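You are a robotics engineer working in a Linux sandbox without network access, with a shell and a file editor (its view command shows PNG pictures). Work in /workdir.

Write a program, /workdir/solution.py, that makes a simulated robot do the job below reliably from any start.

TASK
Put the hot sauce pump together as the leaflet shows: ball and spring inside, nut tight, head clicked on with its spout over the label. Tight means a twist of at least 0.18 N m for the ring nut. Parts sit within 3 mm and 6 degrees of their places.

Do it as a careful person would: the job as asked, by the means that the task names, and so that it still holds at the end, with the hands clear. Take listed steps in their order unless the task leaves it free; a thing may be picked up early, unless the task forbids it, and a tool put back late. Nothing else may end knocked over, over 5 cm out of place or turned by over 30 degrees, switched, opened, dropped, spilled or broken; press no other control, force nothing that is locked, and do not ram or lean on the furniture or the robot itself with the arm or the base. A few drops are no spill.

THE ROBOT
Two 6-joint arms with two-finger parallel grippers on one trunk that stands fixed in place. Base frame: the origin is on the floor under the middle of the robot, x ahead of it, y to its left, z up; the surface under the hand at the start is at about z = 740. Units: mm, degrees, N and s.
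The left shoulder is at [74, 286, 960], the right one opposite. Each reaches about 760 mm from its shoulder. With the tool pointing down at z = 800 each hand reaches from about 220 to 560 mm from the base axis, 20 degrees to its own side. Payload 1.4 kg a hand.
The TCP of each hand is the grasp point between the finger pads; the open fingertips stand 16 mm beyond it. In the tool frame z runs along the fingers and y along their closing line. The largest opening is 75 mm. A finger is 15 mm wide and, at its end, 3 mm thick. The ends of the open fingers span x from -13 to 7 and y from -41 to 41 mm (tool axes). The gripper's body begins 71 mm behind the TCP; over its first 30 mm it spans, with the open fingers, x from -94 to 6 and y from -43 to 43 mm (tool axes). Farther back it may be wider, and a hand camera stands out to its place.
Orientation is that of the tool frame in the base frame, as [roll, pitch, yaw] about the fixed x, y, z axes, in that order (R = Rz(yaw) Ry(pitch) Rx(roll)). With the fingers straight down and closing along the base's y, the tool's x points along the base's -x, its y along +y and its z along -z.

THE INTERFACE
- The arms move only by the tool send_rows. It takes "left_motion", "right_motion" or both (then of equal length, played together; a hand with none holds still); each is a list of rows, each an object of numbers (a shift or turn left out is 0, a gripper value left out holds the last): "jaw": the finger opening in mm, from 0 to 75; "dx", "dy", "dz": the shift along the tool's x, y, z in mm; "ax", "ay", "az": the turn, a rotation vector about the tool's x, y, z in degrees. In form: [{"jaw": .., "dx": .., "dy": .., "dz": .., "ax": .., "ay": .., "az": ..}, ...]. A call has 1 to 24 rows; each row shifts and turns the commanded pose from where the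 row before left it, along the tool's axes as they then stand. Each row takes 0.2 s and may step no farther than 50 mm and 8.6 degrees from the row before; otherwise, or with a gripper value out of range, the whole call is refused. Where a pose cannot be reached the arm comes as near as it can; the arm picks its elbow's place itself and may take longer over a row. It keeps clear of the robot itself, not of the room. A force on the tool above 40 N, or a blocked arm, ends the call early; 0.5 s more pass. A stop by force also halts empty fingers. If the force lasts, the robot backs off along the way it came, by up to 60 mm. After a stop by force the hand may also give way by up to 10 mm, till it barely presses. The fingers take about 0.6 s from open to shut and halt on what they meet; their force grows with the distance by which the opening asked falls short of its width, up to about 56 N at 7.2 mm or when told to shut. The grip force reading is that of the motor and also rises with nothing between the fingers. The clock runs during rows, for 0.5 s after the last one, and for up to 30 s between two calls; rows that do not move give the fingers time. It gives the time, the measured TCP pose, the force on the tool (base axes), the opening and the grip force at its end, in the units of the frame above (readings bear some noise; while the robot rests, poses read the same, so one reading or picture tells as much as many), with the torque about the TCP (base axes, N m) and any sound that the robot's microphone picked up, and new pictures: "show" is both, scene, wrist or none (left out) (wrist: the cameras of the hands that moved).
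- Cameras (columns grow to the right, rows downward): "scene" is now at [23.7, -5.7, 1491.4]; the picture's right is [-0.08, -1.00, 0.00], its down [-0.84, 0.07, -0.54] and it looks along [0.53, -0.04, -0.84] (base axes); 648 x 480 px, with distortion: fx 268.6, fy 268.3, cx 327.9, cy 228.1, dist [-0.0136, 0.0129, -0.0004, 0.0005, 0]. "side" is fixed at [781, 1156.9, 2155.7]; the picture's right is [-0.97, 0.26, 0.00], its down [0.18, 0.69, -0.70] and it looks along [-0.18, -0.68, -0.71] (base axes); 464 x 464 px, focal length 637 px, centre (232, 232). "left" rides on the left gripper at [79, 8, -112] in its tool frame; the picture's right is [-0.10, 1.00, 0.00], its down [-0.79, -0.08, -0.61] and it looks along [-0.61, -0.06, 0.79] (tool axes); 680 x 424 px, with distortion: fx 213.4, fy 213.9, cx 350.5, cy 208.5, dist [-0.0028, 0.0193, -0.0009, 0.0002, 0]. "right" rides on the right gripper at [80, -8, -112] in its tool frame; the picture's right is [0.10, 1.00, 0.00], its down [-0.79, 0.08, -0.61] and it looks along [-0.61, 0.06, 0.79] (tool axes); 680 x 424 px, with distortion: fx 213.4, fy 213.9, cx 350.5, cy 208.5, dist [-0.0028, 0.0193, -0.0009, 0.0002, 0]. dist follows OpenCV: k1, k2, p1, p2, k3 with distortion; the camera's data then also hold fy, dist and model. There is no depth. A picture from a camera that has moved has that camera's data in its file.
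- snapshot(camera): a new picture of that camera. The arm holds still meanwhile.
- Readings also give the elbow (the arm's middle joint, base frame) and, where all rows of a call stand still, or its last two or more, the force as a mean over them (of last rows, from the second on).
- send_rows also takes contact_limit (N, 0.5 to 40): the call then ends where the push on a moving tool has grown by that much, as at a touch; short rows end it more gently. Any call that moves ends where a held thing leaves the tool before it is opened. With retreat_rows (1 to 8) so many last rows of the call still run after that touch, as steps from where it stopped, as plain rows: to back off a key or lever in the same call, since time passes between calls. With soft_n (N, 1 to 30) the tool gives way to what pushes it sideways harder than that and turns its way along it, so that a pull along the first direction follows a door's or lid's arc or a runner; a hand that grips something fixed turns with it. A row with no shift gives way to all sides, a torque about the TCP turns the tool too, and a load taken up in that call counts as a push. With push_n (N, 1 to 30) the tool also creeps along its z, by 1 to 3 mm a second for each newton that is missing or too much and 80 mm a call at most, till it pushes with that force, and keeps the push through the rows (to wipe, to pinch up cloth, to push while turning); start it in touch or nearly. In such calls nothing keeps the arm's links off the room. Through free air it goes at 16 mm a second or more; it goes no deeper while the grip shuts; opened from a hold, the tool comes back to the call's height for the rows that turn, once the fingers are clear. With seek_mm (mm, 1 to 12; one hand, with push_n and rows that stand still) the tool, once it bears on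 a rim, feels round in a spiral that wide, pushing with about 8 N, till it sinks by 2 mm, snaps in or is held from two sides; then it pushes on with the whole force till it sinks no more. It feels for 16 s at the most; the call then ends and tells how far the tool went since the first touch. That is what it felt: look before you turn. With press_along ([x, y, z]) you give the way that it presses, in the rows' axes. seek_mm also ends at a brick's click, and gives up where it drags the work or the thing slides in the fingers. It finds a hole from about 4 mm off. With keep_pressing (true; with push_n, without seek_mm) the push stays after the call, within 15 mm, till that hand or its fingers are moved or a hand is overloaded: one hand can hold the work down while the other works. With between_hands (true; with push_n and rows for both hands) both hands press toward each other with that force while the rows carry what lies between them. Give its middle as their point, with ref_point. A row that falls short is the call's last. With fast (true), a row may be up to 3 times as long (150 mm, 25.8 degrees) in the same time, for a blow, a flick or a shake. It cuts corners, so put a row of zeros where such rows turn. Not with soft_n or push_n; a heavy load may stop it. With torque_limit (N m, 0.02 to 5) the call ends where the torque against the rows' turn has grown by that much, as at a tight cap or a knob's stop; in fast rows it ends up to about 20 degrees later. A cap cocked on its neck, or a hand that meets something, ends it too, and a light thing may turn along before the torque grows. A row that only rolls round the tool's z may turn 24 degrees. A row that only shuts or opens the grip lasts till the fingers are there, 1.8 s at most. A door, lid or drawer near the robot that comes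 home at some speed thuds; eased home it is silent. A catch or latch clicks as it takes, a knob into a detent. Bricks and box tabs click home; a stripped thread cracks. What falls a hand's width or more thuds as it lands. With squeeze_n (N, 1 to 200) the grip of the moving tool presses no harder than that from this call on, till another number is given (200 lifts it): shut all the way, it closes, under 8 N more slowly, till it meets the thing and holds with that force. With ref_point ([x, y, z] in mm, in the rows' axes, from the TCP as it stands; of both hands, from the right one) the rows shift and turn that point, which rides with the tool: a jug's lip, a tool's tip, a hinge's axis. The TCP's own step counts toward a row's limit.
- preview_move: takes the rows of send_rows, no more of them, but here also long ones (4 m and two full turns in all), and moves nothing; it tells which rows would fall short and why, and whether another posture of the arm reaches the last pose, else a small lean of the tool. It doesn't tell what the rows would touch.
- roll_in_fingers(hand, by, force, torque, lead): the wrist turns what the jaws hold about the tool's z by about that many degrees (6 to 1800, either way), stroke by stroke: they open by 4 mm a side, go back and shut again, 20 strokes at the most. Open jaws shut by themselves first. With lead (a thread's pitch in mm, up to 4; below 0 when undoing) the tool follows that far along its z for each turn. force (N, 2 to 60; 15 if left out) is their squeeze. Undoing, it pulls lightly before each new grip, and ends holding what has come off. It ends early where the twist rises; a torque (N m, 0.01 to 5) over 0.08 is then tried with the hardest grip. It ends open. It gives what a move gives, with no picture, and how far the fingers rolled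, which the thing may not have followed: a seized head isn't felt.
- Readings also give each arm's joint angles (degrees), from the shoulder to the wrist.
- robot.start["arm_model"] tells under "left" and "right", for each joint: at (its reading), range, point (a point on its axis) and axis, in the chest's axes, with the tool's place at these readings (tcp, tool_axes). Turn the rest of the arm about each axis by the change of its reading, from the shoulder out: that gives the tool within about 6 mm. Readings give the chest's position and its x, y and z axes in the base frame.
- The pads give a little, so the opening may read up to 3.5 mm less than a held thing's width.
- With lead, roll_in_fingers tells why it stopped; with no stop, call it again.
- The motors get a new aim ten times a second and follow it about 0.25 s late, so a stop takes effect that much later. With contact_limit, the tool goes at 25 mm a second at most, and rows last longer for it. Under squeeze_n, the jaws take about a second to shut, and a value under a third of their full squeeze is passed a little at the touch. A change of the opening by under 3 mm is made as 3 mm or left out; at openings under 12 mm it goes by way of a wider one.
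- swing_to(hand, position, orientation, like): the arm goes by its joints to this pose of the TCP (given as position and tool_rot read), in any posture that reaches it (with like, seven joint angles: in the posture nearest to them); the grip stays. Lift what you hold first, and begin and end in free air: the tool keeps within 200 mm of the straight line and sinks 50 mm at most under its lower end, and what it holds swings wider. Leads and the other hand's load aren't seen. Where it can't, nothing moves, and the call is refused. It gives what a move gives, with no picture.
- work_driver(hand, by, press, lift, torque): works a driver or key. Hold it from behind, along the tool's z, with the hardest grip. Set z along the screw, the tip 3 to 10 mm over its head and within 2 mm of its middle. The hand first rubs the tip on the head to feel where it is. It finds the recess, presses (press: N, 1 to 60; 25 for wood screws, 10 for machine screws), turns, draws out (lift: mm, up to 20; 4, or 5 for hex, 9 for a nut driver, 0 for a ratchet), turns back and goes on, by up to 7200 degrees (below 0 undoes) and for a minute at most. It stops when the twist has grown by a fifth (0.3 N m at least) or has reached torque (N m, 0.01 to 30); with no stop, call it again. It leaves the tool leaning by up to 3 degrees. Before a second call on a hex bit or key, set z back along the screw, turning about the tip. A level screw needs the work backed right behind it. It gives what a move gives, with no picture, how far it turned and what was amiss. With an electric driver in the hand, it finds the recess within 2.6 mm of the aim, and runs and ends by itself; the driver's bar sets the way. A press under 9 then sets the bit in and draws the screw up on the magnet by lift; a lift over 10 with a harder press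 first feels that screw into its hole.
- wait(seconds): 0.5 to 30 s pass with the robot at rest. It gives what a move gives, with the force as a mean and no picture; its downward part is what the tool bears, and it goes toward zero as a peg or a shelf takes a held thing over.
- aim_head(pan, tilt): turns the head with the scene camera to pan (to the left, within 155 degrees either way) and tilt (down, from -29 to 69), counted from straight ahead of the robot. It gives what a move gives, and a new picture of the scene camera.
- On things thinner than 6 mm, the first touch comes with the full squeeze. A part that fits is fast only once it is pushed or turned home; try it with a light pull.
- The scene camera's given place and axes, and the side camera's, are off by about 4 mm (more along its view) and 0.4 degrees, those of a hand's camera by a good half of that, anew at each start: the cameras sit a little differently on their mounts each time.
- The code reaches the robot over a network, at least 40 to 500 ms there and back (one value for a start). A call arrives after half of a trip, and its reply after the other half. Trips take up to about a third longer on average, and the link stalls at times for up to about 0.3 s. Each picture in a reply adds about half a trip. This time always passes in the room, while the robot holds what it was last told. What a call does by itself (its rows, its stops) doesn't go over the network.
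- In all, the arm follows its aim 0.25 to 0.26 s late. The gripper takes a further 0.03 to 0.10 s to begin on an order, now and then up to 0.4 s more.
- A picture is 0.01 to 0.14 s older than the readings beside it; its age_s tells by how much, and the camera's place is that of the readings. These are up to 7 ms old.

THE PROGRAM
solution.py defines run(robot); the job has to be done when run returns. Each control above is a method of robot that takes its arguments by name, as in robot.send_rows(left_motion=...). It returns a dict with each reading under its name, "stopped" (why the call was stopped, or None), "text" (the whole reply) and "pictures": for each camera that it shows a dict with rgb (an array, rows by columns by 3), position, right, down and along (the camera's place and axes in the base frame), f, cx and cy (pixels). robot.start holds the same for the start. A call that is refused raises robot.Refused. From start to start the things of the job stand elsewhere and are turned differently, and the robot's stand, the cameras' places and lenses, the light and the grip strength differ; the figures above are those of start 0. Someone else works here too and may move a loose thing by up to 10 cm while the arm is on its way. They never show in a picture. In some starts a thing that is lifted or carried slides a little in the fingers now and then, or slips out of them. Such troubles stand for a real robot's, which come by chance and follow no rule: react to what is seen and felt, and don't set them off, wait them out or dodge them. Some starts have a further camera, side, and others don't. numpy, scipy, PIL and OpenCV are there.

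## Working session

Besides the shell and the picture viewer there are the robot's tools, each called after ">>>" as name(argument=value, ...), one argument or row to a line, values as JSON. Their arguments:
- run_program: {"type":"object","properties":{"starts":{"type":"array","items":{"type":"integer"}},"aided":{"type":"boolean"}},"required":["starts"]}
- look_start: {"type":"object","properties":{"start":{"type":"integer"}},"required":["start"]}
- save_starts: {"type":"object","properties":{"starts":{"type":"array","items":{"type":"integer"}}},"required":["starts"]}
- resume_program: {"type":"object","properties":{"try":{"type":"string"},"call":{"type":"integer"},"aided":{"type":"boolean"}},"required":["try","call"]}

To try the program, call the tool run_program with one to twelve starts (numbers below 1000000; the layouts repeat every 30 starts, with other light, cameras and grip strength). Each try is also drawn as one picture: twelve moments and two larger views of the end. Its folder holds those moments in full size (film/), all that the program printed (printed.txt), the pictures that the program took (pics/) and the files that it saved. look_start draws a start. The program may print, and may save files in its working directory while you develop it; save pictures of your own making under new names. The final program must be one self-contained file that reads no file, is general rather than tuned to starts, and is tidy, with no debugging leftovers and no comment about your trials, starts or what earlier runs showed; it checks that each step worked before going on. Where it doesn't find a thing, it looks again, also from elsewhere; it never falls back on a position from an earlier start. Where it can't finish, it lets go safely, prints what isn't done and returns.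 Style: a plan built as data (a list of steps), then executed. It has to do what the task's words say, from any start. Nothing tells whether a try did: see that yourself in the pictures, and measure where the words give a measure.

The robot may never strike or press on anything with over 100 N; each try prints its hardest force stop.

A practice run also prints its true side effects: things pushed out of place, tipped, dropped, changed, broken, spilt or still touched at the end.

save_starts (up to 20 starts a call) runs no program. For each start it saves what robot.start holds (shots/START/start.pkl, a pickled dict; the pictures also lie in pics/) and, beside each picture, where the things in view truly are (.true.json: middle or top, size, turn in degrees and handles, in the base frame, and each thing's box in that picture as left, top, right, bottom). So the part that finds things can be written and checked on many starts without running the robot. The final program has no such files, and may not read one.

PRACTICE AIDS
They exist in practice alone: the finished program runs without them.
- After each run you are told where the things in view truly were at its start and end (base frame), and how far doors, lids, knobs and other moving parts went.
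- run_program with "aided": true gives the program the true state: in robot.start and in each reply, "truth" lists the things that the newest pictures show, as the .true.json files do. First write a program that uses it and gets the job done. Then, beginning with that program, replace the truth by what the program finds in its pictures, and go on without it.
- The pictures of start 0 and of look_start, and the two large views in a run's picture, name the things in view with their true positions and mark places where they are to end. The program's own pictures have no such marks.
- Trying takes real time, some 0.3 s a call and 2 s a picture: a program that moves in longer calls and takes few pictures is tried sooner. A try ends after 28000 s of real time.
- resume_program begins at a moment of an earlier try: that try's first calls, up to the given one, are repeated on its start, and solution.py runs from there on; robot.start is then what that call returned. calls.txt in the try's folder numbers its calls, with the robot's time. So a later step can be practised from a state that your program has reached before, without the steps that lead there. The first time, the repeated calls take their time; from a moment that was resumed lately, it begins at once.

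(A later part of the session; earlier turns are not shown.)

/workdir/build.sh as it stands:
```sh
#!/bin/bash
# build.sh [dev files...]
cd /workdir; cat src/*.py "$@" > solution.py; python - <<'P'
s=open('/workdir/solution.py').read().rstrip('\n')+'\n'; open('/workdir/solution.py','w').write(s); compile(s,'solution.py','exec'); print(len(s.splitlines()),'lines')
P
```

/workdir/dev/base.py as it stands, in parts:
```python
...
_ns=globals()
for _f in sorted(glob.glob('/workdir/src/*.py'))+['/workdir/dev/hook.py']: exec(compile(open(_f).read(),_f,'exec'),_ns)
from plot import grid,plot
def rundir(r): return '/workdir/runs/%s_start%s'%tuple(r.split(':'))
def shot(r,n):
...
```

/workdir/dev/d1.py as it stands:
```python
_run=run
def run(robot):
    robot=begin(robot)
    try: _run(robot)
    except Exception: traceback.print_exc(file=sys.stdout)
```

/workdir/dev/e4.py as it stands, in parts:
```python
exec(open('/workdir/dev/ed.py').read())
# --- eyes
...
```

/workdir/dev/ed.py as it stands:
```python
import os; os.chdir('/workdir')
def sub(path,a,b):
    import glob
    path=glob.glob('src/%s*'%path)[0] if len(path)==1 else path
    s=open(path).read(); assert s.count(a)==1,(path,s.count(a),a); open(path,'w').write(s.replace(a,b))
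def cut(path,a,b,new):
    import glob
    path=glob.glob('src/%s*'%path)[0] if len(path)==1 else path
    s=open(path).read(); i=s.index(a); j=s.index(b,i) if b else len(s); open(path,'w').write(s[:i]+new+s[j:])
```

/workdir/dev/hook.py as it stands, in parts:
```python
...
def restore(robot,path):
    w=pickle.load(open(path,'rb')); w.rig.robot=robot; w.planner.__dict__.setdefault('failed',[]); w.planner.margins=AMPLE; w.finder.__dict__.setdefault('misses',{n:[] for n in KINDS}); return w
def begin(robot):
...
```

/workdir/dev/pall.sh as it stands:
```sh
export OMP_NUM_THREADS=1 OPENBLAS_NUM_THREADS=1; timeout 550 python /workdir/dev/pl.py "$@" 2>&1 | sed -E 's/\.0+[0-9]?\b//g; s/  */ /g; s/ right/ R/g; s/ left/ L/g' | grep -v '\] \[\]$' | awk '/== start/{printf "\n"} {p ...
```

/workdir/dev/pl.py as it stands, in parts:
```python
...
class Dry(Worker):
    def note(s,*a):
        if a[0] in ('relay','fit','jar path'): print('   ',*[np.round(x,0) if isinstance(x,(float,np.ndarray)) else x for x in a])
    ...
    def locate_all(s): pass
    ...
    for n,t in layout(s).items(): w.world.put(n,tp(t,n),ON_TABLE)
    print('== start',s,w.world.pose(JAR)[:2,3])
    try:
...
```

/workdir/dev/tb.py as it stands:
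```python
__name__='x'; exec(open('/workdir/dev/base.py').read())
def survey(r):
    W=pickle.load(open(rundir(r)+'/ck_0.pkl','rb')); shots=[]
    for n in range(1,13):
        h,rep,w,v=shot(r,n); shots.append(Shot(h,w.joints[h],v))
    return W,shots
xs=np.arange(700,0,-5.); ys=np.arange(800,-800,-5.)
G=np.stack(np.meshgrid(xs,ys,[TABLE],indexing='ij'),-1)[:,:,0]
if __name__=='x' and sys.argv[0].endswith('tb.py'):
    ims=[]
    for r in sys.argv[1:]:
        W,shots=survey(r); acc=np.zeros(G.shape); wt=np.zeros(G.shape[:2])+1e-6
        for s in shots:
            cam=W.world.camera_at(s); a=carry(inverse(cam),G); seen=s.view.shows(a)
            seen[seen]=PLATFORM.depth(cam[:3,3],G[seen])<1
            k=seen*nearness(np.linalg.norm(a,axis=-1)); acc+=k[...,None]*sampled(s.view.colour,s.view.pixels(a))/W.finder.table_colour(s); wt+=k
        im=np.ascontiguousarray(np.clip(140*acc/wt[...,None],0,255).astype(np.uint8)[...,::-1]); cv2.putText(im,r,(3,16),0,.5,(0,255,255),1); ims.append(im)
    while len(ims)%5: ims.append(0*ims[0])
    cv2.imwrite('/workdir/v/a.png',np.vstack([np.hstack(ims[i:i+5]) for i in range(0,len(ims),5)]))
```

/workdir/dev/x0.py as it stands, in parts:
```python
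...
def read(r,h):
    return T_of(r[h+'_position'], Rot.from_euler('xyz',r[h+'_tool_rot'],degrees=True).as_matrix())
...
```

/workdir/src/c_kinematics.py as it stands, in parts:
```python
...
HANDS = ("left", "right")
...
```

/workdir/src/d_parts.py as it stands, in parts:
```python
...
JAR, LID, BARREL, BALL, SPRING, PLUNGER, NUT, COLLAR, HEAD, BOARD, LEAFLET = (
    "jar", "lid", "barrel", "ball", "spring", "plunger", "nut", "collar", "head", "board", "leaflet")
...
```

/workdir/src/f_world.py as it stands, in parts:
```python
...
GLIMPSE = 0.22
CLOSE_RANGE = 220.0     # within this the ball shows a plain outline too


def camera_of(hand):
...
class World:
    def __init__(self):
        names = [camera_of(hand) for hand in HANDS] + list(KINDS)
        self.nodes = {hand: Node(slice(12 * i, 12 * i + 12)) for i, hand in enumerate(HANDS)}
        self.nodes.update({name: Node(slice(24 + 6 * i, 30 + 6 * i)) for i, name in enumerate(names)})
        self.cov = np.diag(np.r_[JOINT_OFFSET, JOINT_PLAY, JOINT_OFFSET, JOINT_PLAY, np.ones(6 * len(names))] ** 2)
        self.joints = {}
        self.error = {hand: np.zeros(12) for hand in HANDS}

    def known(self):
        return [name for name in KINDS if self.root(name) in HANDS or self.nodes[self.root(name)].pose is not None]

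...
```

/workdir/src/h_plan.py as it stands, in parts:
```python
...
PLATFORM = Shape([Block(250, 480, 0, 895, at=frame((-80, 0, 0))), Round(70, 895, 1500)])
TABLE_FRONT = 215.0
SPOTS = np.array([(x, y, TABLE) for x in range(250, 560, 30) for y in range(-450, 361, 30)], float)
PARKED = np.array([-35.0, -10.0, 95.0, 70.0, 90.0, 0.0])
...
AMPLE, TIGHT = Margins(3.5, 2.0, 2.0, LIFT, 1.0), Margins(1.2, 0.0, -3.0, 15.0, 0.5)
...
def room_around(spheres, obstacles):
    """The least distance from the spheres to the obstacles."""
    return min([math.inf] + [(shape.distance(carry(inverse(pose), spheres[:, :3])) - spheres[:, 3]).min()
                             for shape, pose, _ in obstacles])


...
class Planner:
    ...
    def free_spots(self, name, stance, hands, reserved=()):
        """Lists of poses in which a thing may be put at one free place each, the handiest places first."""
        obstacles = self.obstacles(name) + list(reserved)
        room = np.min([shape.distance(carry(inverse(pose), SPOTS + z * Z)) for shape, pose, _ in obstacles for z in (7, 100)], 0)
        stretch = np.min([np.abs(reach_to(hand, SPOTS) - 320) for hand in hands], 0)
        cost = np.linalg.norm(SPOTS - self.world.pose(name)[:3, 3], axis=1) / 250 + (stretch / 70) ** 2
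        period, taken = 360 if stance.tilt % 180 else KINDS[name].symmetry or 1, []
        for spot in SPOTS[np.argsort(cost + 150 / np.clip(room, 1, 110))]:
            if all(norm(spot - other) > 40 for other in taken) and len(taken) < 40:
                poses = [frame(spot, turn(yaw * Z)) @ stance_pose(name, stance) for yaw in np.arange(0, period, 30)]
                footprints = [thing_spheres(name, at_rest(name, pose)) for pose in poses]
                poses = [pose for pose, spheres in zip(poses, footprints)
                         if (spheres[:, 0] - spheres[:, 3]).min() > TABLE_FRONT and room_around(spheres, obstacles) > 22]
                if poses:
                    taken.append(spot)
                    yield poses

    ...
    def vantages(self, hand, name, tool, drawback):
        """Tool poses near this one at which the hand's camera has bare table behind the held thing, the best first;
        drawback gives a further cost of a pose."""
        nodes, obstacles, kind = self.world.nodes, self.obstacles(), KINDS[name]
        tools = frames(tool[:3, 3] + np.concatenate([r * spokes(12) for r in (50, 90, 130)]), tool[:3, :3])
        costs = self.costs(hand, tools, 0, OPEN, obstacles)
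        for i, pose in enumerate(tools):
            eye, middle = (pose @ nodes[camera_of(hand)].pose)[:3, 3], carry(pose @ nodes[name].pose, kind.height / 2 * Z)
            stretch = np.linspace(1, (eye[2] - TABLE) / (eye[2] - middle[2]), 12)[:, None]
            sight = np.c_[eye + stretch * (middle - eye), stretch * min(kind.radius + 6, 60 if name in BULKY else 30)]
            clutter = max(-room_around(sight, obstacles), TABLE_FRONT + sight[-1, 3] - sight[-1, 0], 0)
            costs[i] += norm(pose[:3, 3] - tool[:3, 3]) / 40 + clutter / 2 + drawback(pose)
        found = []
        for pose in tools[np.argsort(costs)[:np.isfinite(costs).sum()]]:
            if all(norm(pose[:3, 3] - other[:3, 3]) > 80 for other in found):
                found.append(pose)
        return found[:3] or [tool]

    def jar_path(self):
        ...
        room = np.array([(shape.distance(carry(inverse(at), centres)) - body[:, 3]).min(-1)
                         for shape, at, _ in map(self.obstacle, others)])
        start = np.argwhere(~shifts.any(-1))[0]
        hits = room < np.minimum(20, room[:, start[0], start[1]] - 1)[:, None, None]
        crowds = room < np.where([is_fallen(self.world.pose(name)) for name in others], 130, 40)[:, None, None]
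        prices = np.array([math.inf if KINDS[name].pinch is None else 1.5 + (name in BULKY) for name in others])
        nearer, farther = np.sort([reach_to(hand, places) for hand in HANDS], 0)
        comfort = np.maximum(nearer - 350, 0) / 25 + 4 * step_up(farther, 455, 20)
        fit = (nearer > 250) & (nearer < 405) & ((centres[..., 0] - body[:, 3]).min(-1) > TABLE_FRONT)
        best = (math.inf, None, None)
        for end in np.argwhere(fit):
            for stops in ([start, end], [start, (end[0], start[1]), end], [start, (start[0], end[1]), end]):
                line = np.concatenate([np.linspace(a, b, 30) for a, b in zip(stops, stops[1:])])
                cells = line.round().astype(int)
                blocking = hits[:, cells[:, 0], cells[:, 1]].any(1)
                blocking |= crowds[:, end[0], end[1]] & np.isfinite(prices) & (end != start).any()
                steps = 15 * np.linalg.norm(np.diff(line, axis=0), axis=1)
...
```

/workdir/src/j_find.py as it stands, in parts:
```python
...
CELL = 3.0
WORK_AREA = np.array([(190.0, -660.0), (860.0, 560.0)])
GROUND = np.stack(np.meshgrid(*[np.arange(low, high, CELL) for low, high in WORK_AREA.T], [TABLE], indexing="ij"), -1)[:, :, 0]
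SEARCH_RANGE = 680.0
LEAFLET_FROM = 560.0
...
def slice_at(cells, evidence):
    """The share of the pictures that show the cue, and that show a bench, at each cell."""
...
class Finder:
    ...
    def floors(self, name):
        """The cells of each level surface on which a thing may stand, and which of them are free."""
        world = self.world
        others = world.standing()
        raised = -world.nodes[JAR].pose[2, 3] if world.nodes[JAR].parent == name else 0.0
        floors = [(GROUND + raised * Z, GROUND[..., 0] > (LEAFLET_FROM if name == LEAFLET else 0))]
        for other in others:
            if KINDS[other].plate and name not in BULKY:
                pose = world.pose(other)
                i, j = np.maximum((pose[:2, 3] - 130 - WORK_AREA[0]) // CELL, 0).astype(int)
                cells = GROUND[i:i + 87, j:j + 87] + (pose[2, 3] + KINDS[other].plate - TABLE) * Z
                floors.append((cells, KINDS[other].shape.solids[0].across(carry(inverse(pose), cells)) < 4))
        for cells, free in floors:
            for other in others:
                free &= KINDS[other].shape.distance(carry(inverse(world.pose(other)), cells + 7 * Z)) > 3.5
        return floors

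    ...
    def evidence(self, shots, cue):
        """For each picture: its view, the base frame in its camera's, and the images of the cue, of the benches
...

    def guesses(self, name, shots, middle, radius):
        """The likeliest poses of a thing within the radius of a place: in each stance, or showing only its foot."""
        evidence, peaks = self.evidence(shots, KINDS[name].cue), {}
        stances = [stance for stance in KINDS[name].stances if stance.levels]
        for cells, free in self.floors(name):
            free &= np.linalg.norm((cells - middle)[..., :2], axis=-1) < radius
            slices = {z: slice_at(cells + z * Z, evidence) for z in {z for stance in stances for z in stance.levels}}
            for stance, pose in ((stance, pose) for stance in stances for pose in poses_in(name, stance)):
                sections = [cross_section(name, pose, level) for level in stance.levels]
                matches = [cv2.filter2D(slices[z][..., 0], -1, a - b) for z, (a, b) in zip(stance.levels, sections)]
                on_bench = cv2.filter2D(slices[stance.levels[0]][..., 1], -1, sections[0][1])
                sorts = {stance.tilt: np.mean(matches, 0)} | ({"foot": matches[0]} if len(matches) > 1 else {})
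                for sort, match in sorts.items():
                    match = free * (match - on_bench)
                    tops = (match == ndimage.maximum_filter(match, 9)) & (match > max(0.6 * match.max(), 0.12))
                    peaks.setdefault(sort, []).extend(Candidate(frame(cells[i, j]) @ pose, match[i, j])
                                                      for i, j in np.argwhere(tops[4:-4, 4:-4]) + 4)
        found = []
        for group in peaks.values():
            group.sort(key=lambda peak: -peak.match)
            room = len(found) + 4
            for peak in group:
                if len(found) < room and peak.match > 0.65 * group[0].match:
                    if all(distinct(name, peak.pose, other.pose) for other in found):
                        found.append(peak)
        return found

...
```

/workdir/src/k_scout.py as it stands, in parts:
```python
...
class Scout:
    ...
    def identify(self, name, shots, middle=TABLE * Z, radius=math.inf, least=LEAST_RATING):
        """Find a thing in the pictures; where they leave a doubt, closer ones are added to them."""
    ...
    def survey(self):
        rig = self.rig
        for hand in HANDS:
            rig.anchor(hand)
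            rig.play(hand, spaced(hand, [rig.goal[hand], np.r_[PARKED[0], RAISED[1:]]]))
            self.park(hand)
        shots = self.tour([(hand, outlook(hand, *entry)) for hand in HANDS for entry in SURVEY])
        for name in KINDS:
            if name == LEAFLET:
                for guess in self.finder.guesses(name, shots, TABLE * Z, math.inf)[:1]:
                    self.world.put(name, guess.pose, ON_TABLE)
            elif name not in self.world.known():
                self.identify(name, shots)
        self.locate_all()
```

View /workdir/v/a.png

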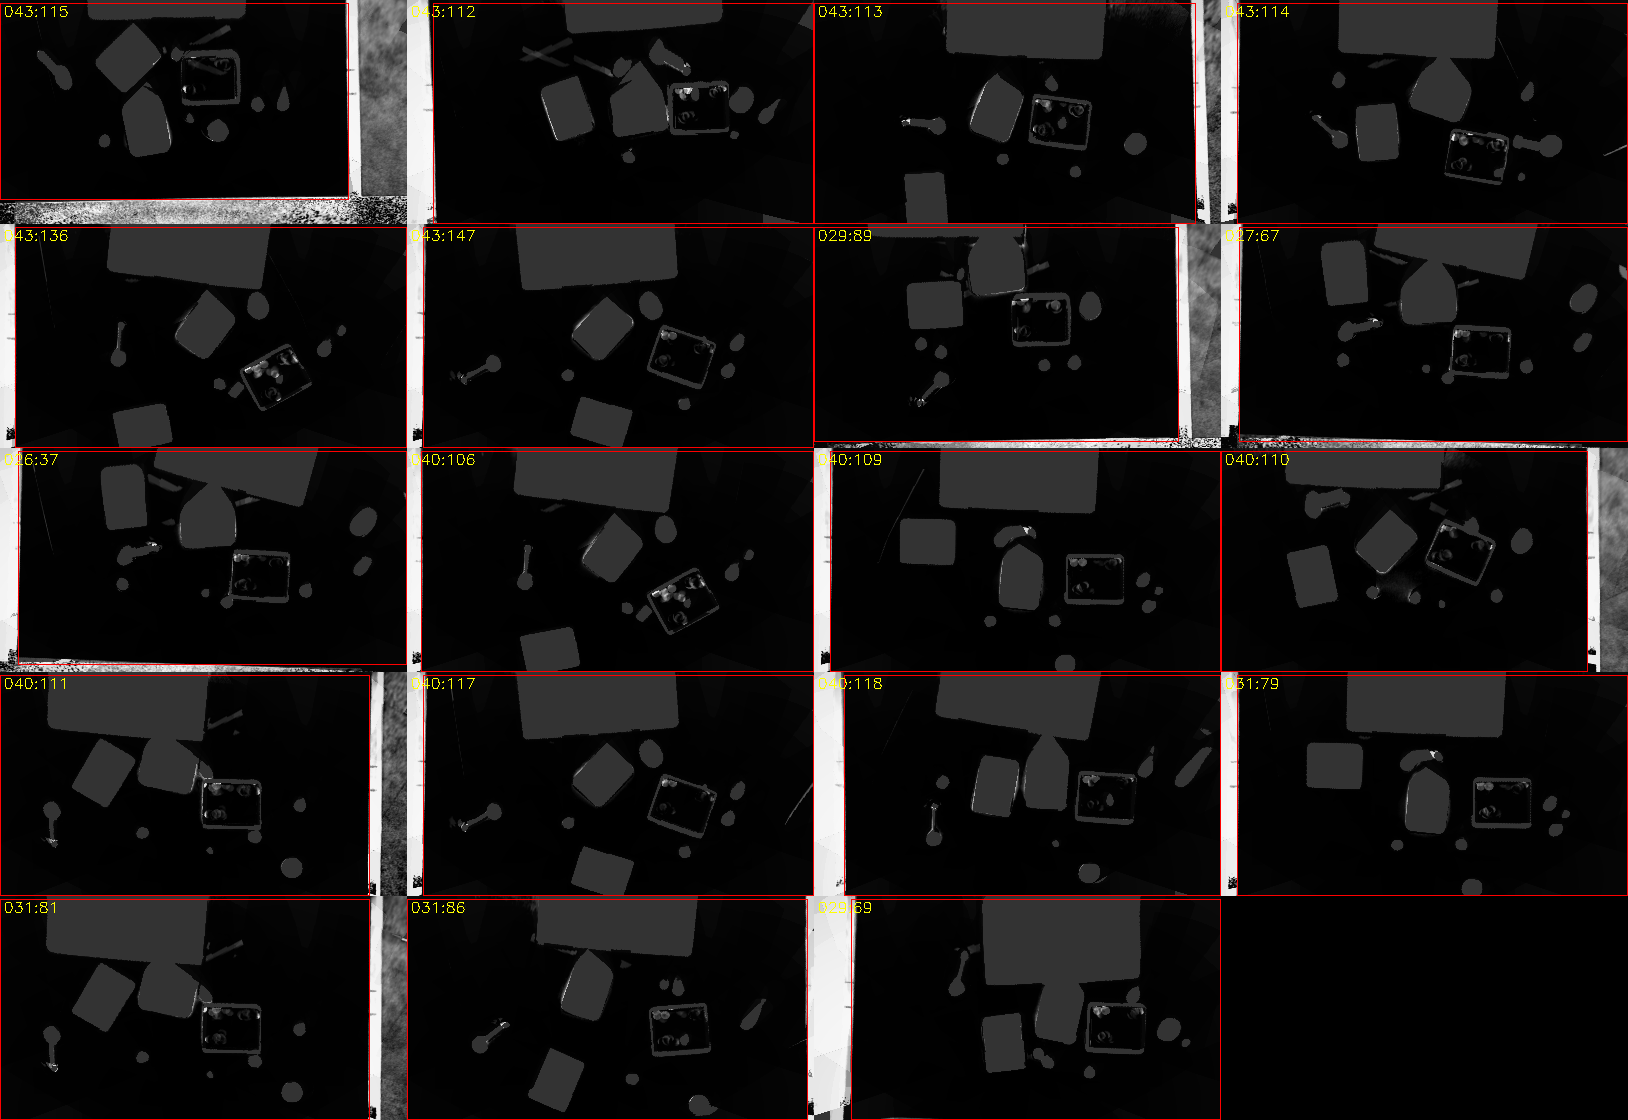

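```bash
cd /workdir && python - <<'E'
exec(open('/workdir/dev/ed.py').read())
sub('j',"WORK_AREA = np.array([(190.0, -660.0), (860.0, 560.0)])\n","")
sub('f',"CLOSE_RANGE = 220.0     # within this the ball shows a plain outline too\n","CLOSE_RANGE = 220.0     # within this the ball shows a plain outline too\nWORK_AREA = np.array([(190.0, -660.0), (860.0, 560.0)])\n")
sub('f',"        self.error = {hand: np.zeros(12) for hand in HANDS}\n","        self.error = {hand: np.zeros(12) for hand in HANDS}\n        self.table = WORK_AREA      # two opposite corners of the part of it that is table top\n")
sub('f',"    def known(self):\n",'''    def within_table(self, points):
        """How far inside the table's edges each point lies."""
        return np.minimum(points[..., :2] - self.table[0], self.table[1] - points[..., :2]).min(-1)

    def known(self):
''')
sub('h',"TABLE_FRONT = 215.0\n","EDGE_ROOM = 25.0\n")
sub('h',"""                poses = [pose for pose, spheres in zip(poses, footprints)
                         if (spheres[:, 0] - spheres[:, 3]).min() > TABLE_FRONT and room_around(spheres, obstacles) > 22]
""","""                poses = [pose for pose, spheres in zip(poses, footprints) if room_around(spheres, obstacles) > 22
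                         and (self.world.within_table(spheres) - spheres[:, 3]).min() > EDGE_ROOM]
""")
sub('h',"TABLE_FRONT + sight[-1, 3] - sight[-1, 0], 0)","EDGE_ROOM + sight[-1, 3] - self.world.within_table(sight[-1]), 0)")
sub('h',"((centres[..., 0] - body[:, 3]).min(-1) > TABLE_FRONT)","((self.world.within_table(centres) - body[:, 3]).min(-1) > EDGE_ROOM)")
sub('j',"        floors = [(GROUND + raised * Z, GROUND[..., 0] > (LEAFLET_FROM if name == LEAFLET else 0))]\n",
"        bare = GROUND[..., 0] > LEAFLET_FROM if name == LEAFLET else world.within_table(GROUND) > -8\n        floors = [(GROUND + raised * Z, bare)]\n")
sub('j',"    def guesses(self, name",'''    def table_corners(self, shots):
        """The work area, cut back to the table where the pictures show floor or benches in it."""
        off = slice_at(GROUND, self.evidence(shots, "dark")).max(-1)
        x, y, ((near, right), (far, left)) = GROUND[:, 0, 0], GROUND[0, :, 1], WORK_AREA
        x = x[(np.median(off[:, np.abs(y) < 400], 1) > 0.3) & (x < 400)]
        y = y[np.median(off[np.abs(GROUND[:, 0, 0] - 450) < 130], 0) > 0.5]
        return np.array([(x.max(initial=near), y[y < -350].max(initial=right)), (far, y[y > 350].min(initial=left))])

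    def guesses(self, name''')
sub('k',"                self.identify(name, shots)\n        self.locate_all()","                self.identify(name, shots)\n        self.world.table = self.finder.table_corners(shots)\n        self.note(\"table\", self.world.table.tolist())\n        self.locate_all()")
sub('dev/hook.py',"w.planner.margins=AMPLE;","w.planner.margins=AMPLE; w.world.__dict__.setdefault('table',WORK_AREA);")
sub('dev/base.py',"def rundir(r)","World.table=WORK_AREA\ndef rundir(r)")
sub('dev/pl.py',"    print('== start'","    if s==25: w.world.table=np.array([(262,-486),(860,560.)])\n    if os.environ.get('FRONT'): w.world.table=np.array([(float(os.environ['FRONT']),-486),(860,450.)])\n    print('== start'")
E
cat > dev/te.py <<'E'
exec(open('/workdir/dev/tb.py').read())
for r in sys.argv[1:]:
    try: W,shots=survey(r)
    except Exception as e: print(r,'skip',e); continue
    print(r,int(r.split(':')[1])%30,W.finder.table_corners(shots).tolist())
E
export OMP_NUM_THREADS=1; timeout 300 python dev/te.py 043:115 043:112 043:113 043:114 043:136 043:147 029:89 027:67 026:37 040:106 040:109 040:110 040:111 040:117 040:118 031:79 031:81 031:86 029:69 026:31 026:32 026:33 026:40 026:42 027:41 029:38 029:44 031:77 031:82 & bash dev/pall.sh 25 7 29; wait
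```

```text
== start 25 [481. 117.] | drag L 6 [12. 74.] 0 [376. 117.] | relay lid L 48 [490. 360.] 41 | relay barrel R 42 [340. 270.] 47 | relay spring L 48 [400. 360.] 53 | relay head L 37 [400. 330.] 30 | time 4 |
== start 7 [633. -53.] | P [[633, -53], [633, -23], [288, -23]] ['barrel', 'ball'] | relay barrel R 13 [ 340. -210.] 0 | P [[633, -53], [633, -23], [288, -23]] ['ball'] | relay ball R 18 [ 340. -420.] 0 | drag L 13 [ -3. -74.] 55 [633. -23.] | drag L 22 [ 54. -36.] 45 [288. -23.] | relay lid L 44 [400. 330.] 44 | relay nut R 42 [ 370. -420.] 38 | time 4 |
== start 29 [719. -1.] | P [[719, -1], [719, 59], [299, 59]] ['lid', 'head', 'barrel', 'ball'] | relay lid L 22 [400. 330.] 30 | P [[719, -1], [719, 59], [299, 59]] ['head', 'barrel', 'ball'] | relay head L 20 [ 340. -180.] 20 | P [[719, -1], [719, 59], [299, 59]] ['barrel', 'ball'] | relay barrel L 16 [310. 240.] 10 | P [[719, -1], [719, 59], [299, 59]] ['ball'] | relay ball L 44 [ 340. -300.] 50 | drag L 18 [14. 74.] 65 [719. 59.] | drag L 26 [-7. 74.] 55 [404. 59.] | drag L 6 [-54. 1.] 0 [299. 59.] | time 4 |
043:115 25 [[265.0, -486.0], [860.0, 560.0]]
043:112 22 [[190.0, -660.0], [860.0, 480.0]]
043:113 23 [[190.0, -585.0], [860.0, 560.0]]
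043:114 24 [[190.0, -660.0], [860.0, 510.0]]
043:136 16 [[190.0, -660.0], [860.0, 513.0]]
043:147 27 [[190.0, -660.0], [860.0, 510.0]]
029:89 29 [[211.0, -534.0], [860.0, 560.0]]
027:67 7 [[211.0, -660.0], [860.0, 504.0]]
026:37 7 [[211.0, -660.0], [860.0, 504.0]]
040:106 16 [[190.0, -660.0], [860.0, 516.0]]
040:109 19 [[190.0, -660.0], [860.0, 510.0]]
040:110 20 [[190.0, -540.0], [860.0, 560.0]]
040:111 21 [[190.0, -549.0], [860.0, 560.0]]
040:117 27 [[190.0, -660.0], [860.0, 510.0]]
040:118 28 [[190.0, -660.0], [860.0, 468.0]]
031:79 19 [[190.0, -660.0], [860.0, 510.0]]
031:81 21 [[190.0, -549.0], [860.0, 560.0]]
031:86 26 [[190.0, -642.0], [860.0, 560.0]]
029:69 9 [[190.0, -660.0], [860.0, 447.0]]
026:31 1 [[190.0, -594.0], [860.0, 560.0]]
026:32 2 [[190.0, -642.0], [860.0, 560.0]]
026:33 3 [[190.0, -660.0], [860.0, 525.0]]
026:40 10 [[190.0, -660.0], [860.0, 507.0]]
026:42 12 [[190.0, -636.0], [860.0, 560.0]]
027:41 11 [[190.0, -660.0], [860.0, 456.0]]
029:38 8 [[190.0, -660.0], [860.0, 399.0]]
029:44 14 [[190.0, -645.0], [860.0, 558.0]]
031:77 17 [[190.0, -636.0], [860.0, 560.0]]
031:82 22 [[190.0, -660.0], [860.0, 483.0]]
```

```bash
cd /workdir && sed -i 's/y\[y < -350\]/y[y < -280]/; s/y\[y > 350\]/y[y > 280]/' src/j_find.py && (FRONT=275 bash dev/pall.sh $(seq 0 14) > v/p1.txt & FRONT=275 bash dev/pall.sh $(seq 15 29) > v/p2.txt; wait); grep -c . v/p1.txt v/p2.txt; grep -h TROUBLE v/p1.txt v/p2.txt | cut -c1-700; ./build.sh dev/hook.py dev/hook2.py dev/d1.py
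```

```text
v/p1.txt:15
v/p2.txt:15
== start 1 [563. 145.] | P [[563, 145], [398, 205]] ['lid'] | relay lid R 23 [ 400. -360.] 20 | drag L 7 [54. 47.] 15 [398. 205.] | relay lid R 115 [ 400. -360.] 0 | relay lid R 115 [ 400. -360.] 0 | relay lid R 115 [ 400. -360.] 0 | relay lid R 115 [ 400. -360.] 0 | relay lid R 115 [ 400. -360.] 0 | relay lid R 115 [ 400. -360.] 0 |TROUBLE the lid cannot be brought to the jar | time 16 |
== start 24 [572. -94.] | P [[572, -94], [392, 236]] ['lid', 'head'] |TROUBLE neither hand can move the lid | time 6 |
2765 lines
```

```bash
cd /workdir && python - <<'E'
exec(open('/workdir/dev/ed.py').read())
sub('dev/pl.py',"    if s==25: w.world.table=np.array([(262,-486),(860,560.)])\n","""    tb={25:(265,-486,560),22:(190,-660,480),23:(190,-585,560),24:(190,-660,510),16:(190,-660,513),27:(190,-660,510),29:(211,-534,560),7:(211,-660,504),19:(190,-660,510),20:(190,-540,560),21:(190,-549,560),28:(190,-660,468),9:(190,-660,447),11:(190,-660,456),8:(190,-660,399),10:(190,-660,507)}.get(s,(190,-560,480))
    w.world.table=np.array([tb[:2],(860,tb[2])],float)
""")
E
(bash dev/pall.sh $(seq 0 14) > v/p1.txt & bash dev/pall.sh $(seq 15 29) > v/p2.txt; wait); cat v/p1.txt v/p2.txt | sed -E 's/P \[\[[^|]*\|//g' | cut -c1-330
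```

```text
== start 0 [456. -98.] | drag R 5 [ 12. -74.] 0 [306. -53.] | relay barrel R 39 [ 370. -450.] 41 | relay plunger R 39 [ 400. -240.] 44 | time 2 |
== start 1 [563. 145.] |  relay lid L 15 [340. 300.] 0 |  relay nut R 16 [ 280. -120.] 0 | drag L 8 [-54. 47.] 15 [308. 55.] | relay head L 41 [370. 360.] 30 | time 5 |
== start 2 [568. 6.] | drag L 10 [-5. 74.] 30 [403. 231.] | relay ball R 34 [280. 30.] 0 | relay spring R 28 [280. 60.] 0 | relay plunger R 28 [280. 30.] 0 | relay nut R 35 [280. 60.] 0 | time 6 |
== start 3 [ 403. -108.] | drag R 5 [-54. -45.] 0 [313. -48.] | relay spring R 36 [ 370. -210.] 30 | time 2 |
== start 4 [ 346. -123.] | relay barrel L 41 [250. 0.] 41 | relay head L 38 [250. 60.] 0 | time 3 |
== start 5 [409. -84.] | drag R 5 [ 12. -74.] 0 [319. -54.] | relay lid R 48 [370. 180.] 38 | time 2 |
== start 6 [538. -7.] |  relay plunger R 13 [ 370. -360.] 0 | drag R 9 [ 3. -74.] 15 [298. -7.] | relay nut R 41 [ 370. -330.] 30 | time 3 |
== start 7 [633. -53.] |  relay barrel R 13 [ 340. -210.] 0 |  relay ball R 18 [ 340. -420.] 0 | drag L 13 [ -3. -74.] 55 [633. -23.] | drag L 17 [54. -7.] 55 [303. -23.] | relay lid L 44 [400. 330.] 44 | relay nut R 42 [ 370. -420.] 38 | time 4 |
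== start 8 [ 437. -117.] | drag R 7 [ -9. -74.] 0 [302. -87.] | relay collar R 54 [ 400. -240.] 47 | relay head L 49 [ 370. -270.] 50 | time 2 |
== start 9 [ 505. -163.] |  relay lid L 17 [400. 270.] 0 | drag R 12 [54. 10.] 30 [505. 47.] | drag L 8 [ 18. -74.] 15 [310. 47.] | time 3 |
== start 10 [554. -85.] |  relay collar L 20 [280. 120.] 0 |  relay plunger R 43 [ 310. -380.] 105 |  relay spring L 13 [340. 360.] 0 | drag R 11 [25. 74.] 15 [299. -55.] | relay plunger R 44 [ 340. -450.] 68 | relay head L 43 [370. 180.] 20 | time 23 |
== start 11 [ 489. -141.] |  relay collar R 20 [ 340. -270.] 0 |  relay barrel L 15 [340. 150.] 10 | drag R 8 [-35. 74.] 15 [294. -66.] | relay spring R 34 [ 370. -390.] 30 | time 4 |
== start 12 [470. -50.] |  relay spring R 43 [ 340. -430.] 90 | drag R 6 [ 12. -74.] 0 [305. -50.] | relay spring R 44 [ 400. -450.] 56 | relay plunger R 39 [370. 180.] 38 | relay nut R 43 [ 340. -450.] 30 | time 19 |
== start 13 [ 477. -133.] |  relay lid L 18 [370. 180.] 0 | drag R 7 [54. 45.] 0 [312. -58.] | relay head L 44 [400. 270.] 30 | time 3 |
== start 14 [472. -49.] | drag R 6 [ 12. -74.] 0 [307. -64.] | relay spring R 45 [ 370. -420.] 56 | relay nut R 44 [370. 180.] 38 | time 3 |

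== start 15 [554. 117.] |  relay head L 14 [340. 270.] 0 | drag L 6 [ 54. -47.] 15 [314. 57.] | time 2 |
== start 16 [545. -61.] |  relay lid L 17 [370. 300.] 0 |  relay spring R 33 [ 370. -450.] 56 | drag R 6 [ 25. -74.] 15 [320. 44.] | time 3 |
== start 17 [511. -22.] |  relay head L 14 [370. 300.] 0 | drag R 9 [-54. 11.] 15 [301. 68.] | time 3 |
== start 18 [ 471. -140.] |  relay spring L 16 [310. 150.] 0 | drag R 7 [ -9. -74.] 0 [306. -50.] | relay lid L 46 [370. 360.] 30 | relay barrel R 38 [ 370. -180.] 38 | time 4 |
== start 19 [462. -58.] |  relay collar L 20 [370. 240.] 0 | drag L 8 [-54. -47.] 15 [297. 47.] | relay nut R 42 [ 280. -150.] 30 | relay head L 41 [400. 240.] 38 | time 4 |
== start 20 [584. 60.] |  relay collar L 21 [340. 240.] 0 |  relay barrel R 15 [ 340. -180.] 10 | drag L 8 [-54. 47.] 15 [314. 45.] | relay plunger R 37 [ 370. -210.] 30 | relay head L 42 [400. 300.] 41 | time 4 |
== start 21 [573. 64.] |  relay collar L 17 [370. 270.] 0 |  relay barrel R 20 [ 370. -420.] 30 | drag L 13 [-35. 74.] 15 [288. 64.] | time 3 |
== start 22 [ 513. -154.] |  relay barrel R 13 [ 370. -330.] 0 | drag R 9 [-54. 26.] 15 [288. -64.] | relay collar R 49 [ 400. -270.] 38 | relay head R 40 [ 400. -270.] 41 | time 3 |
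== start 23 [521. -1.] |  relay collar R 19 [ 280. -120.] 0 | drag R 7 [ 25. -74.] 15 [311. 44.] | time 2 |
== start 24 [572. -94.] |  relay lid L 16 [370. 330.] 0 | drag L 10 [-7. 74.] 45 [572. 41.] | drag L 13 [ 6. 74.] 30 [302. 56.] | relay plunger R 42 [ 310. -410.] 90 | relay plunger R 47 [ 310. -450.] 68 | time 29 |
== start 25 [481. 117.] | drag L 6 [12. 74.] 0 [376. 117.] | relay lid L 48 [490. 360.] 41 | relay barrel R 42 [340. 270.] 47 | relay spring L 48 [400. 360.] 53 | relay head L 37 [400. 330.] 30 | time 4 |
== start 26 [585. 15.] |  relay lid L 17 [310. 360.] 0 | drag L 13 [54. 5.] 30 [315. 45.] | time 2 |
== start 27 [552. -27.] |  relay lid L 16 [340. 180.] 0 |  relay collar L 20 [340. 330.] 0 | drag R 9 [-35. 74.] 15 [312. -57.] | time 3 |
== start 28 [ 520. -145.] |  relay lid L 19 [370. 330.] 20 | drag R 8 [ -9. -74.] 0 [310. 50.] | time 2 |
== start 29 [719. -1.] |  relay lid L 22 [400. 330.] 30 |  relay head L 20 [ 340. -180.] 20 |  relay barrel L 16 [310. 240.] 10 |  relay ball L 44 [ 340. -300.] 50 | drag L 18 [14. 74.] 65 [719. 59.] | drag L 26 [-7. 74.] 55 [415. 59.] | drag L 6 [-54. 1.] 0 [310. 59.] | time 4 |
```

>>> run_program(
  starts=[145,125,126,133,135,138],
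  aided=true,
)

```text
start 145: the program ran to its end; ended at 1448 s after 471 calls; force stops 0; side effects: none; picture: runs/044_start145/film.png
truly, at the start (base frame, mm): steel sauce jar middle [481.0, 117.0, 796.0], turned 99.0 degrees; pump lid middle [682.0, 163.0, 755.0], turned -138.0 degrees; pump barrel middle [539.0, -290.0, 792.0], turned 170.0 degrees; valve ball middle [507.0, -16.0, 747.0], turned -18.0 degrees; pump spring middle [698.0, 22.0, 760.0], turned -33.0 degrees; pump plunger middle [542.0, -219.0, 780.0], turned 146.0 degrees; portion collar middle [449.0, 241.0, 747.0], turned -96.0 degrees; ring nut middle [467.0, -97.0, 750.0], turned 67.0 degrees; spout head middle [656.0, 382.0, 754.0], turned 132.0 degrees
truly, at the end (base frame, mm): steel sauce jar middle [397.0, 123.0, 796.0], turned 97.0 degrees; pump lid middle [397.0, 123.0, 860.0], turned -83.0 degrees; pump barrel middle [397.0, 123.0, 826.0], turned -151.0 degrees; pump spring middle [397.0, 124.0, 825.0], turned 0.0 degrees; pump plunger middle [397.0, 123.0, 885.0], turned 173.0 degrees; portion collar middle [397.0, 123.0, 889.0], turned -35.0 degrees; ring nut middle [397.0, 123.0, 871.0], turned 71.0 degrees; spout head middle [439.0, 128.0, 926.0], turned 96.0 degrees

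start 125: the program ran to its end; ended at 1291 s after 393 calls; force stops 0; side effects: none; picture: runs/044_start125/film.png
truly, at the start (base frame, mm): steel sauce jar middle [409.0, -84.0, 796.0], turned -115.0 degrees; pump lid middle [628.0, -61.0, 755.0], turned 172.0 degrees; pump barrel middle [480.0, -322.0, 806.0], turned 131.0 degrees; valve ball middle [560.0, -410.0, 747.0], turned -109.0 degrees; pump spring middle [400.0, -416.0, 760.0], turned 87.0 degrees; pump plunger middle [626.0, -217.0, 780.0], turned 58.0 degrees; portion collar middle [523.0, 303.0, 747.0], turned 25.0 degrees; ring nut middle [484.0, -471.0, 750.0], turned 172.0 degrees; spout head middle [540.0, 152.0, 754.0], turned -35.0 degrees; drying board middle [480.0, -280.0, 762.0], turned -96.0 degrees
truly, at the end (base frame, mm): steel sauce jar middle [311.0, -55.0, 796.0], turned -118.0 degrees; pump lid middle [310.0, -55.0, 860.0], turned -118.0 degrees; pump barrel middle [311.0, -55.0, 826.0], turned -179.0 degrees; pump spring middle [311.0, -54.0, 825.0], turned 156.0 degrees; pump plunger middle [311.0, -55.0, 885.0], turned 77.0 degrees; portion collar middle [310.0, -55.0, 889.0], turned -28.0 degrees; ring nut middle [310.0, -55.0, 871.0], turned -133.0 degrees; spout head middle [273.0, -35.0, 926.0], turned -118.0 degrees; drying board middle [480.0, -280.0, 762.0], turned -96.0 degrees

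start 126: the program ran to its end; ended at 1172 s after 372 calls; force stops 0; side effects: none; picture: runs/044_start126/film.png
truly, at the start (base frame, mm): steel sauce jar middle [538.0, -7.0, 796.0], turned -92.0 degrees; pump lid middle [581.0, 166.0, 755.0], turned -156.0 degrees; pump barrel middle [429.0, -224.0, 792.0], turned 179.0 degrees; valve ball middle [553.0, -314.0, 747.0], turned 143.0 degrees; pump spring middle [511.0, -274.0, 760.0], turned -25.0 degrees; pump plunger middle [405.0, -86.0, 780.0], turned 8.0 degrees; portion collar middle [573.0, 351.0, 747.0], turned -71.0 degrees; ring nut middle [637.0, -176.0, 750.0], turned -169.0 degrees; spout head middle [498.0, 352.0, 754.0], turned 173.0 degrees; drying board middle [520.0, -180.0, 762.0], turned -90.0 degrees
truly, at the end (base frame, mm): steel sauce jar middle [303.0, -10.0, 796.0], turned -91.0 degrees; pump lid middle [303.0, -10.0, 860.0], turned 89.0 degrees; portion collar middle [302.0, -10.0, 889.0], turned -122.0 degrees; ring nut middle [303.0, -10.0, 871.0], turned -136.0 degrees; spout head middle [260.0, -9.0, 926.0], turned -91.0 degrees

start 133: the program ran to its end; ended at 1366 s after 421 calls; force stops 0; side effects: none; picture: runs/044_start133/film.png
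truly, at the start (base frame, mm): steel sauce jar middle [477.0, -133.0, 796.0], turned 101.0 degrees; pump lid middle [496.0, 37.0, 755.0], turned -76.0 degrees; pump barrel middle [471.0, -561.0, 792.0], turned 103.0 degrees; valve ball middle [539.0, -297.0, 761.0], turned -108.0 degrees; pump spring middle [392.0, -484.0, 760.0], turned 95.0 degrees; pump plunger middle [352.0, -451.0, 780.0], turned -78.0 degrees; portion collar middle [309.0, 55.0, 747.0], turned 175.0 degrees; ring nut middle [311.0, -227.0, 750.0], turned -11.0 degrees; spout head middle [579.0, 241.0, 754.0], turned -87.0 degrees; red tape gun middle [329.0, 759.0, 769.0], turned 10.0 degrees
truly, at the end (base frame, mm): steel sauce jar middle [307.0, -66.0, 796.0], turned 100.0 degrees; pump lid middle [308.0, -66.0, 860.0], turned 100.0 degrees; portion collar middle [307.0, -66.0, 889.0], turned -167.0 degrees; ring nut middle [308.0, -66.0, 871.0], turned -14.0 degrees; spout head middle [349.0, -59.0, 928.0], turned 100.0 degrees; drying board middle [539.0, -333.0, 762.0], turned -87.0 degrees

start 135: the program ran to its end; ended at 1116 s after 346 calls; force stops 0; side effects: none; picture: runs/044_start135/film.png
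truly, at the start (base frame, mm): steel sauce jar middle [554.0, 117.0, 796.0], turned -124.0 degrees; pump lid middle [498.0, 282.0, 755.0], turned -91.0 degrees; pump barrel middle [433.0, -79.0, 792.0], turned -79.0 degrees; pump spring middle [451.0, -181.0, 774.0], turned -168.0 degrees; pump plunger middle [364.0, -93.0, 780.0], turned -86.0 degrees; portion collar middle [475.0, 383.0, 747.0], turned 96.0 degrees; ring nut middle [399.0, -319.0, 750.0], turned 29.0 degrees; spout head middle [330.0, 198.0, 754.0], turned -4.0 degrees; drying board middle [493.0, -163.0, 762.0], turned -82.0 degrees
truly, at the end (base frame, mm): steel sauce jar middle [301.0, 53.0, 796.0], turned -126.0 degrees; pump lid middle [300.0, 54.0, 860.0], turned -126.0 degrees; portion collar middle [300.0, 54.0, 889.0], turned 38.0 degrees; ring nut middle [300.0, 54.0, 871.0], turned 74.0 degrees; spout head middle [265.0, 79.0, 925.0], turned -126.0 degrees

start 138: the program ran to its end; ended at 1312 s after 427 calls; force stops 0; side effects: none; picture: runs/044_start138/film.png
truly, at the start (base frame, mm): steel sauce jar middle [471.0, -140.0, 796.0], turned -89.0 degrees; pump lid middle [621.0, 99.0, 755.0], turned 163.0 degrees; pump barrel middle [611.0, -76.0, 792.0], turned -143.0 degrees; valve ball middle [552.0, -395.0, 747.0], turned 171.0 degrees; pump spring middle [354.0, -67.0, 760.0], turned 24.0 degrees; pump plunger middle [358.0, -403.0, 780.0], turned -147.0 degrees; portion collar middle [489.0, 151.0, 747.0], turned -150.0 degrees; ring nut middle [266.0, -358.0, 750.0], turned 156.0 degrees; spout head middle [439.0, 244.0, 754.0], turned 96.0 degrees; drying board middle [470.0, -330.0, 762.0], turned -90.0 degrees
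truly, at the end (base frame, mm): steel sauce jar middle [310.0, -63.0, 796.0], turned -90.0 degrees; pump lid middle [310.0, -63.0, 860.0], turned 90.0 degrees; portion collar middle [310.0, -63.0, 889.0], turned 172.0 degrees; ring nut middle [310.0, -63.0, 871.0], turned -115.0 degrees; spout head middle [267.0, -62.0, 925.0], turned -91.0 degrees; drying board middle [470.0, -330.0, 762.0], turned -90.0 degrees; red tape gun middle [329.0, 759.0, 769.0], turned 10.0 degrees
```

```bash
cd /workdir; cp -r src bak/13; for s in 145 125 126 133 135 138; do echo "#### $s"; grep -E "TROUBLE|EXC|table|STOPPED|SOUND" runs/044_start$s/out.txt | cut -c1-170 | uniq -c | head -30; tail -13 runs/044_start$s/out.txt | grep -E "head|lid|nut|collar"; done; grep -n -A60 "===== click" runs/044_start133/out.txt | cut -c1-200
```

```text
#### 145
      1   [40 143s] table [[262.0, -486.0], [860.0, 560.0]]
      2    STOPPED roll_in_fingers the twist at the wrist rose to the torque asked for
      1    STOPPED send_rows stopped in row 13 (left hand): the held thing left the tool; the commanded pose is now the measured one
      1   !! TROUBLE the left arm stopped: stopped in row 13 (left hand): the held thing left the tool; the commanded pose is now the measured one @ play < ease < settle < lift <
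      1    SOUND ['heard: snap']
  TRUTH lid [397, 123] z[845, 875] yaw-83.0 tilt0
     | nut [397, 123] z[861, 882] yaw71.0 tilt0
     | head [439, 128] z[911, 941] yaw96.0 tilt0
     | collar [397, 123] z[882, 896] yaw-35.0 tilt0
#### 125
      1   [26 74s] table [[190.0, -660.0], [860.0, 516.0]]
      1   !! TROUBLE the plunger does not sit right @ confirm < fit < carry_out < carry_out < run
      1   !! TROUBLE the nut is not where it was @ give_lost < expect < close_on < pick < install
      2    STOPPED roll_in_fingers the twist at the wrist rose to the torque asked for
      1    SOUND ['heard: snap']
  TRUTH lid [310, -55] z[845, 875] yaw-118.0 tilt0
     | nut [310, -55] z[861, 882] yaw-133.0 tilt0
     | head [273, -35] z[910, 941] yaw-118.0 tilt1
     | collar [310, -55] z[882, 896] yaw-28.0 tilt0
#### 126
      1   [26 66s] table [[190.0, -597.0], [860.0, 560.0]]
      2    STOPPED roll_in_fingers the twist at the wrist rose to the torque asked for
      1    SOUND ['heard: snap']
  TRUTH lid [303, -10] z[845, 875] yaw89.0 tilt0
     | nut [303, -10] z[861, 882] yaw-136.0 tilt0
     | head [260, -9] z[912, 941] yaw-91.0 tilt0
     | collar [302, -10] z[882, 896] yaw-122.0 tilt0
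#### 133
      1   [26 73s] table [[190.0, -660.0], [860.0, 450.0]]
      1    STOPPED send_rows stopped in row 6 (right hand): the held thing left the tool; the commanded pose is now the measured one
      1   !! TROUBLE the right arm stopped: stopped in row 6 (right hand): the held thing left the tool; the commanded pose is now the measured one @ play < travel < go_to < insp
      2    STOPPED roll_in_fingers the twist at the wrist rose to the torque asked for
      1    SOUND ['heard: snap']
  TRUTH lid [308, -66] z[845, 875] yaw100.0 tilt0
     | nut [308, -66] z[861, 882] yaw-14.0 tilt0
     | head [349, -59] z[911, 946] yaw100.0 tilt3
     | collar [307, -66] z[882, 896] yaw-167.0 tilt0
#### 135
      1   [30 89s] table [[190.0, -552.0], [860.0, 560.0]]
      2    STOPPED roll_in_fingers the twist at the wrist rose to the torque asked for
      1    SOUND ['heard: snap']
  TRUTH lid [300, 54] z[845, 875] yaw-126.0 tilt0
     | nut [300, 54] z[861, 882] yaw74.0 tilt0
     | head [265, 79] z[909, 942] yaw-126.0 tilt2
     | collar [300, 54] z[882, 896] yaw38.0 tilt0
#### 138
      1   [30 112s] table [[190.0, -660.0], [860.0, 483.0]]
      1    STOPPED send_rows stopped in row 6 (left hand): the held thing left the tool; the commanded pose is now the measured one
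      1   !! TROUBLE the left arm stopped: stopped in row 6 (left hand): the held thing left the tool; the commanded pose is now the measured one @ play < travel < go_to < set_do
      1    SOUND ['heard: thud']
      2    STOPPED roll_in_fingers the twist at the wrist rose to the torque asked for
      1    SOUND ['heard: snap']
  TRUTH lid [310, -63] z[845, 875] yaw90.0 tilt0
     | nut [310, -63] z[861, 882] yaw-115.0 tilt0
     | head [267, -62] z[907, 942] yaw-91.0 tilt3
     | collar [310, -63] z[882, 896] yaw172.0 tilt0
358:===== click the head on
359-  [352 1145s] relay head left 47.27698449638878 [400. 270.] 29.999999999999996
360-    pic 155 l head 0.82
361-    pic 156 l head 0.81
362-    pic 157 l head 0.81
363-  [360 1170s] pick miss [0.44 2.   1.81]
364-    pic 158 l head 0.84
365-  [361 1175s] pick miss [4.3  0.92 2.46]
366-    pic 159 l head 0.82
367-  [362 1179s] pick miss [-0.54  0.77 -1.6 ]
368-  [364 1182s] grip 36.7 57.9
369-    pic 160 l head 0.85
370-   after pick head [577, 243] z[771, 801] yaw-88.0 tilt1
371-    pic 161 l head 0.86
372-    pic 162 l head 0.84
373-    pic 163 l head 0.86
374-  [370 1200s] set down [-1.52  1.   -1.4  -0.02  0.41  0.12]
375-    pic 164 l head 0.88
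376-   after set_down head [339, 280] z[740, 769] yaw-87.0 tilt0
377-  [373 1207s] fit head left 27.371679139495882 9.999999999999998
378-    pic 165 l head 0.82
379-    pic 166 l head 0.84
380-    pic 167 l head 0.86
381-  [379 1224s] pick miss [ 0.17 -1.11 -0.64]
382-  [381 1227s] grip 36.9 57.7
383-    pic 168 l head 0.84
384-   after pick head [340, 279] z[773, 803] yaw-87.0 tilt1
385-    pic 169 l lid 0.64 head 0.82
386-    pic 170 l lid 0.90 head 0.67
387-  [387 1246s] brought 106 [-1.37  0.17 -2.75  0.21  0.46 -0.22]
388-    pic 171 l lid 0.87 head 0.75
389-  [388 1250s] brought 86 [-2.16  1.25 -2.42  1.17  6.25  0.63]
390-    pic 172 l lid 0.83 head 0.74
391-  [389 1255s] brought 86 [-0.7   0.29 -1.01  0.3   0.33 -0.01]
392-    pic 173 l lid 0.82 head 0.74
393-  [390 1260s] brought 86 [-0.26  0.59 -1.49  0.22  0.2  -0.12]
394-    pic 174 l lid 0.81 head 0.75
395-  [391 1264s] brought 73 [ 2.65 -0.62  7.3  -0.62 -0.95 -0.07]
396-    pic 175 l lid 0.79 head 0.73
397-    pic 176 l lid 0.81 head 0.75
398-  [395 1289s] brought 73 [ 2.91 -1.88  7.12 -1.04 -1.07 -0.12]
399-    pic 177 l lid 0.88 head 0.76
400-  [397 1296s] brought 106 [-1.91  0.54 -0.68 -0.08  0.21 -0.1 ]
401-    pic 178 l lid 0.90 head 0.72
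402-    pic 179 l lid 0.85 head 0.74
403-  [401 1306s] brought 106 [-0.47  0.5  -3.19  0.27  0.35  0.06]
404-    pic 180 l lid 0.81 head 0.78
405-  [402 1311s] brought 86 [-0.82  0.56 -1.68  0.15  0.34  0.18]
406-    pic 181 l lid 0.80 head 0.78
407-  [403 1315s] brought 86 [-1.3  -0.15 -0.51  0.28  0.19 -0.26]
408-    pic 182 l lid 0.81 head 0.78
409-  [404 1319s] brought 86 [-0.07  0.72 -1.26  0.26  0.1   0.08]
410-    pic 183 l lid 0.81 head 0.78
411-  [405 1323s] brought 86 [-0.07  0.64 -1.34  0.31  0.13 -0.12]
412-    pic 184 l lid 0.82 head 0.75
413-  [406 1327s] brought 73 [-0.23  0.28  1.84 -0.12 -0.06 -0.25]
414-  [407 1330s] pressed 10 [0.1, -0.2, 11.4] 
415-  [408 1332s] pressed 16 [-0.5, -0.2, 16.7] 
416-   SOUND ['heard: snap']
417-  [409 1334s] pressed 21 [-1.1, 1.0, 19.0]  snap
418-    pic 185 l lid 0.78 head 0.88
```

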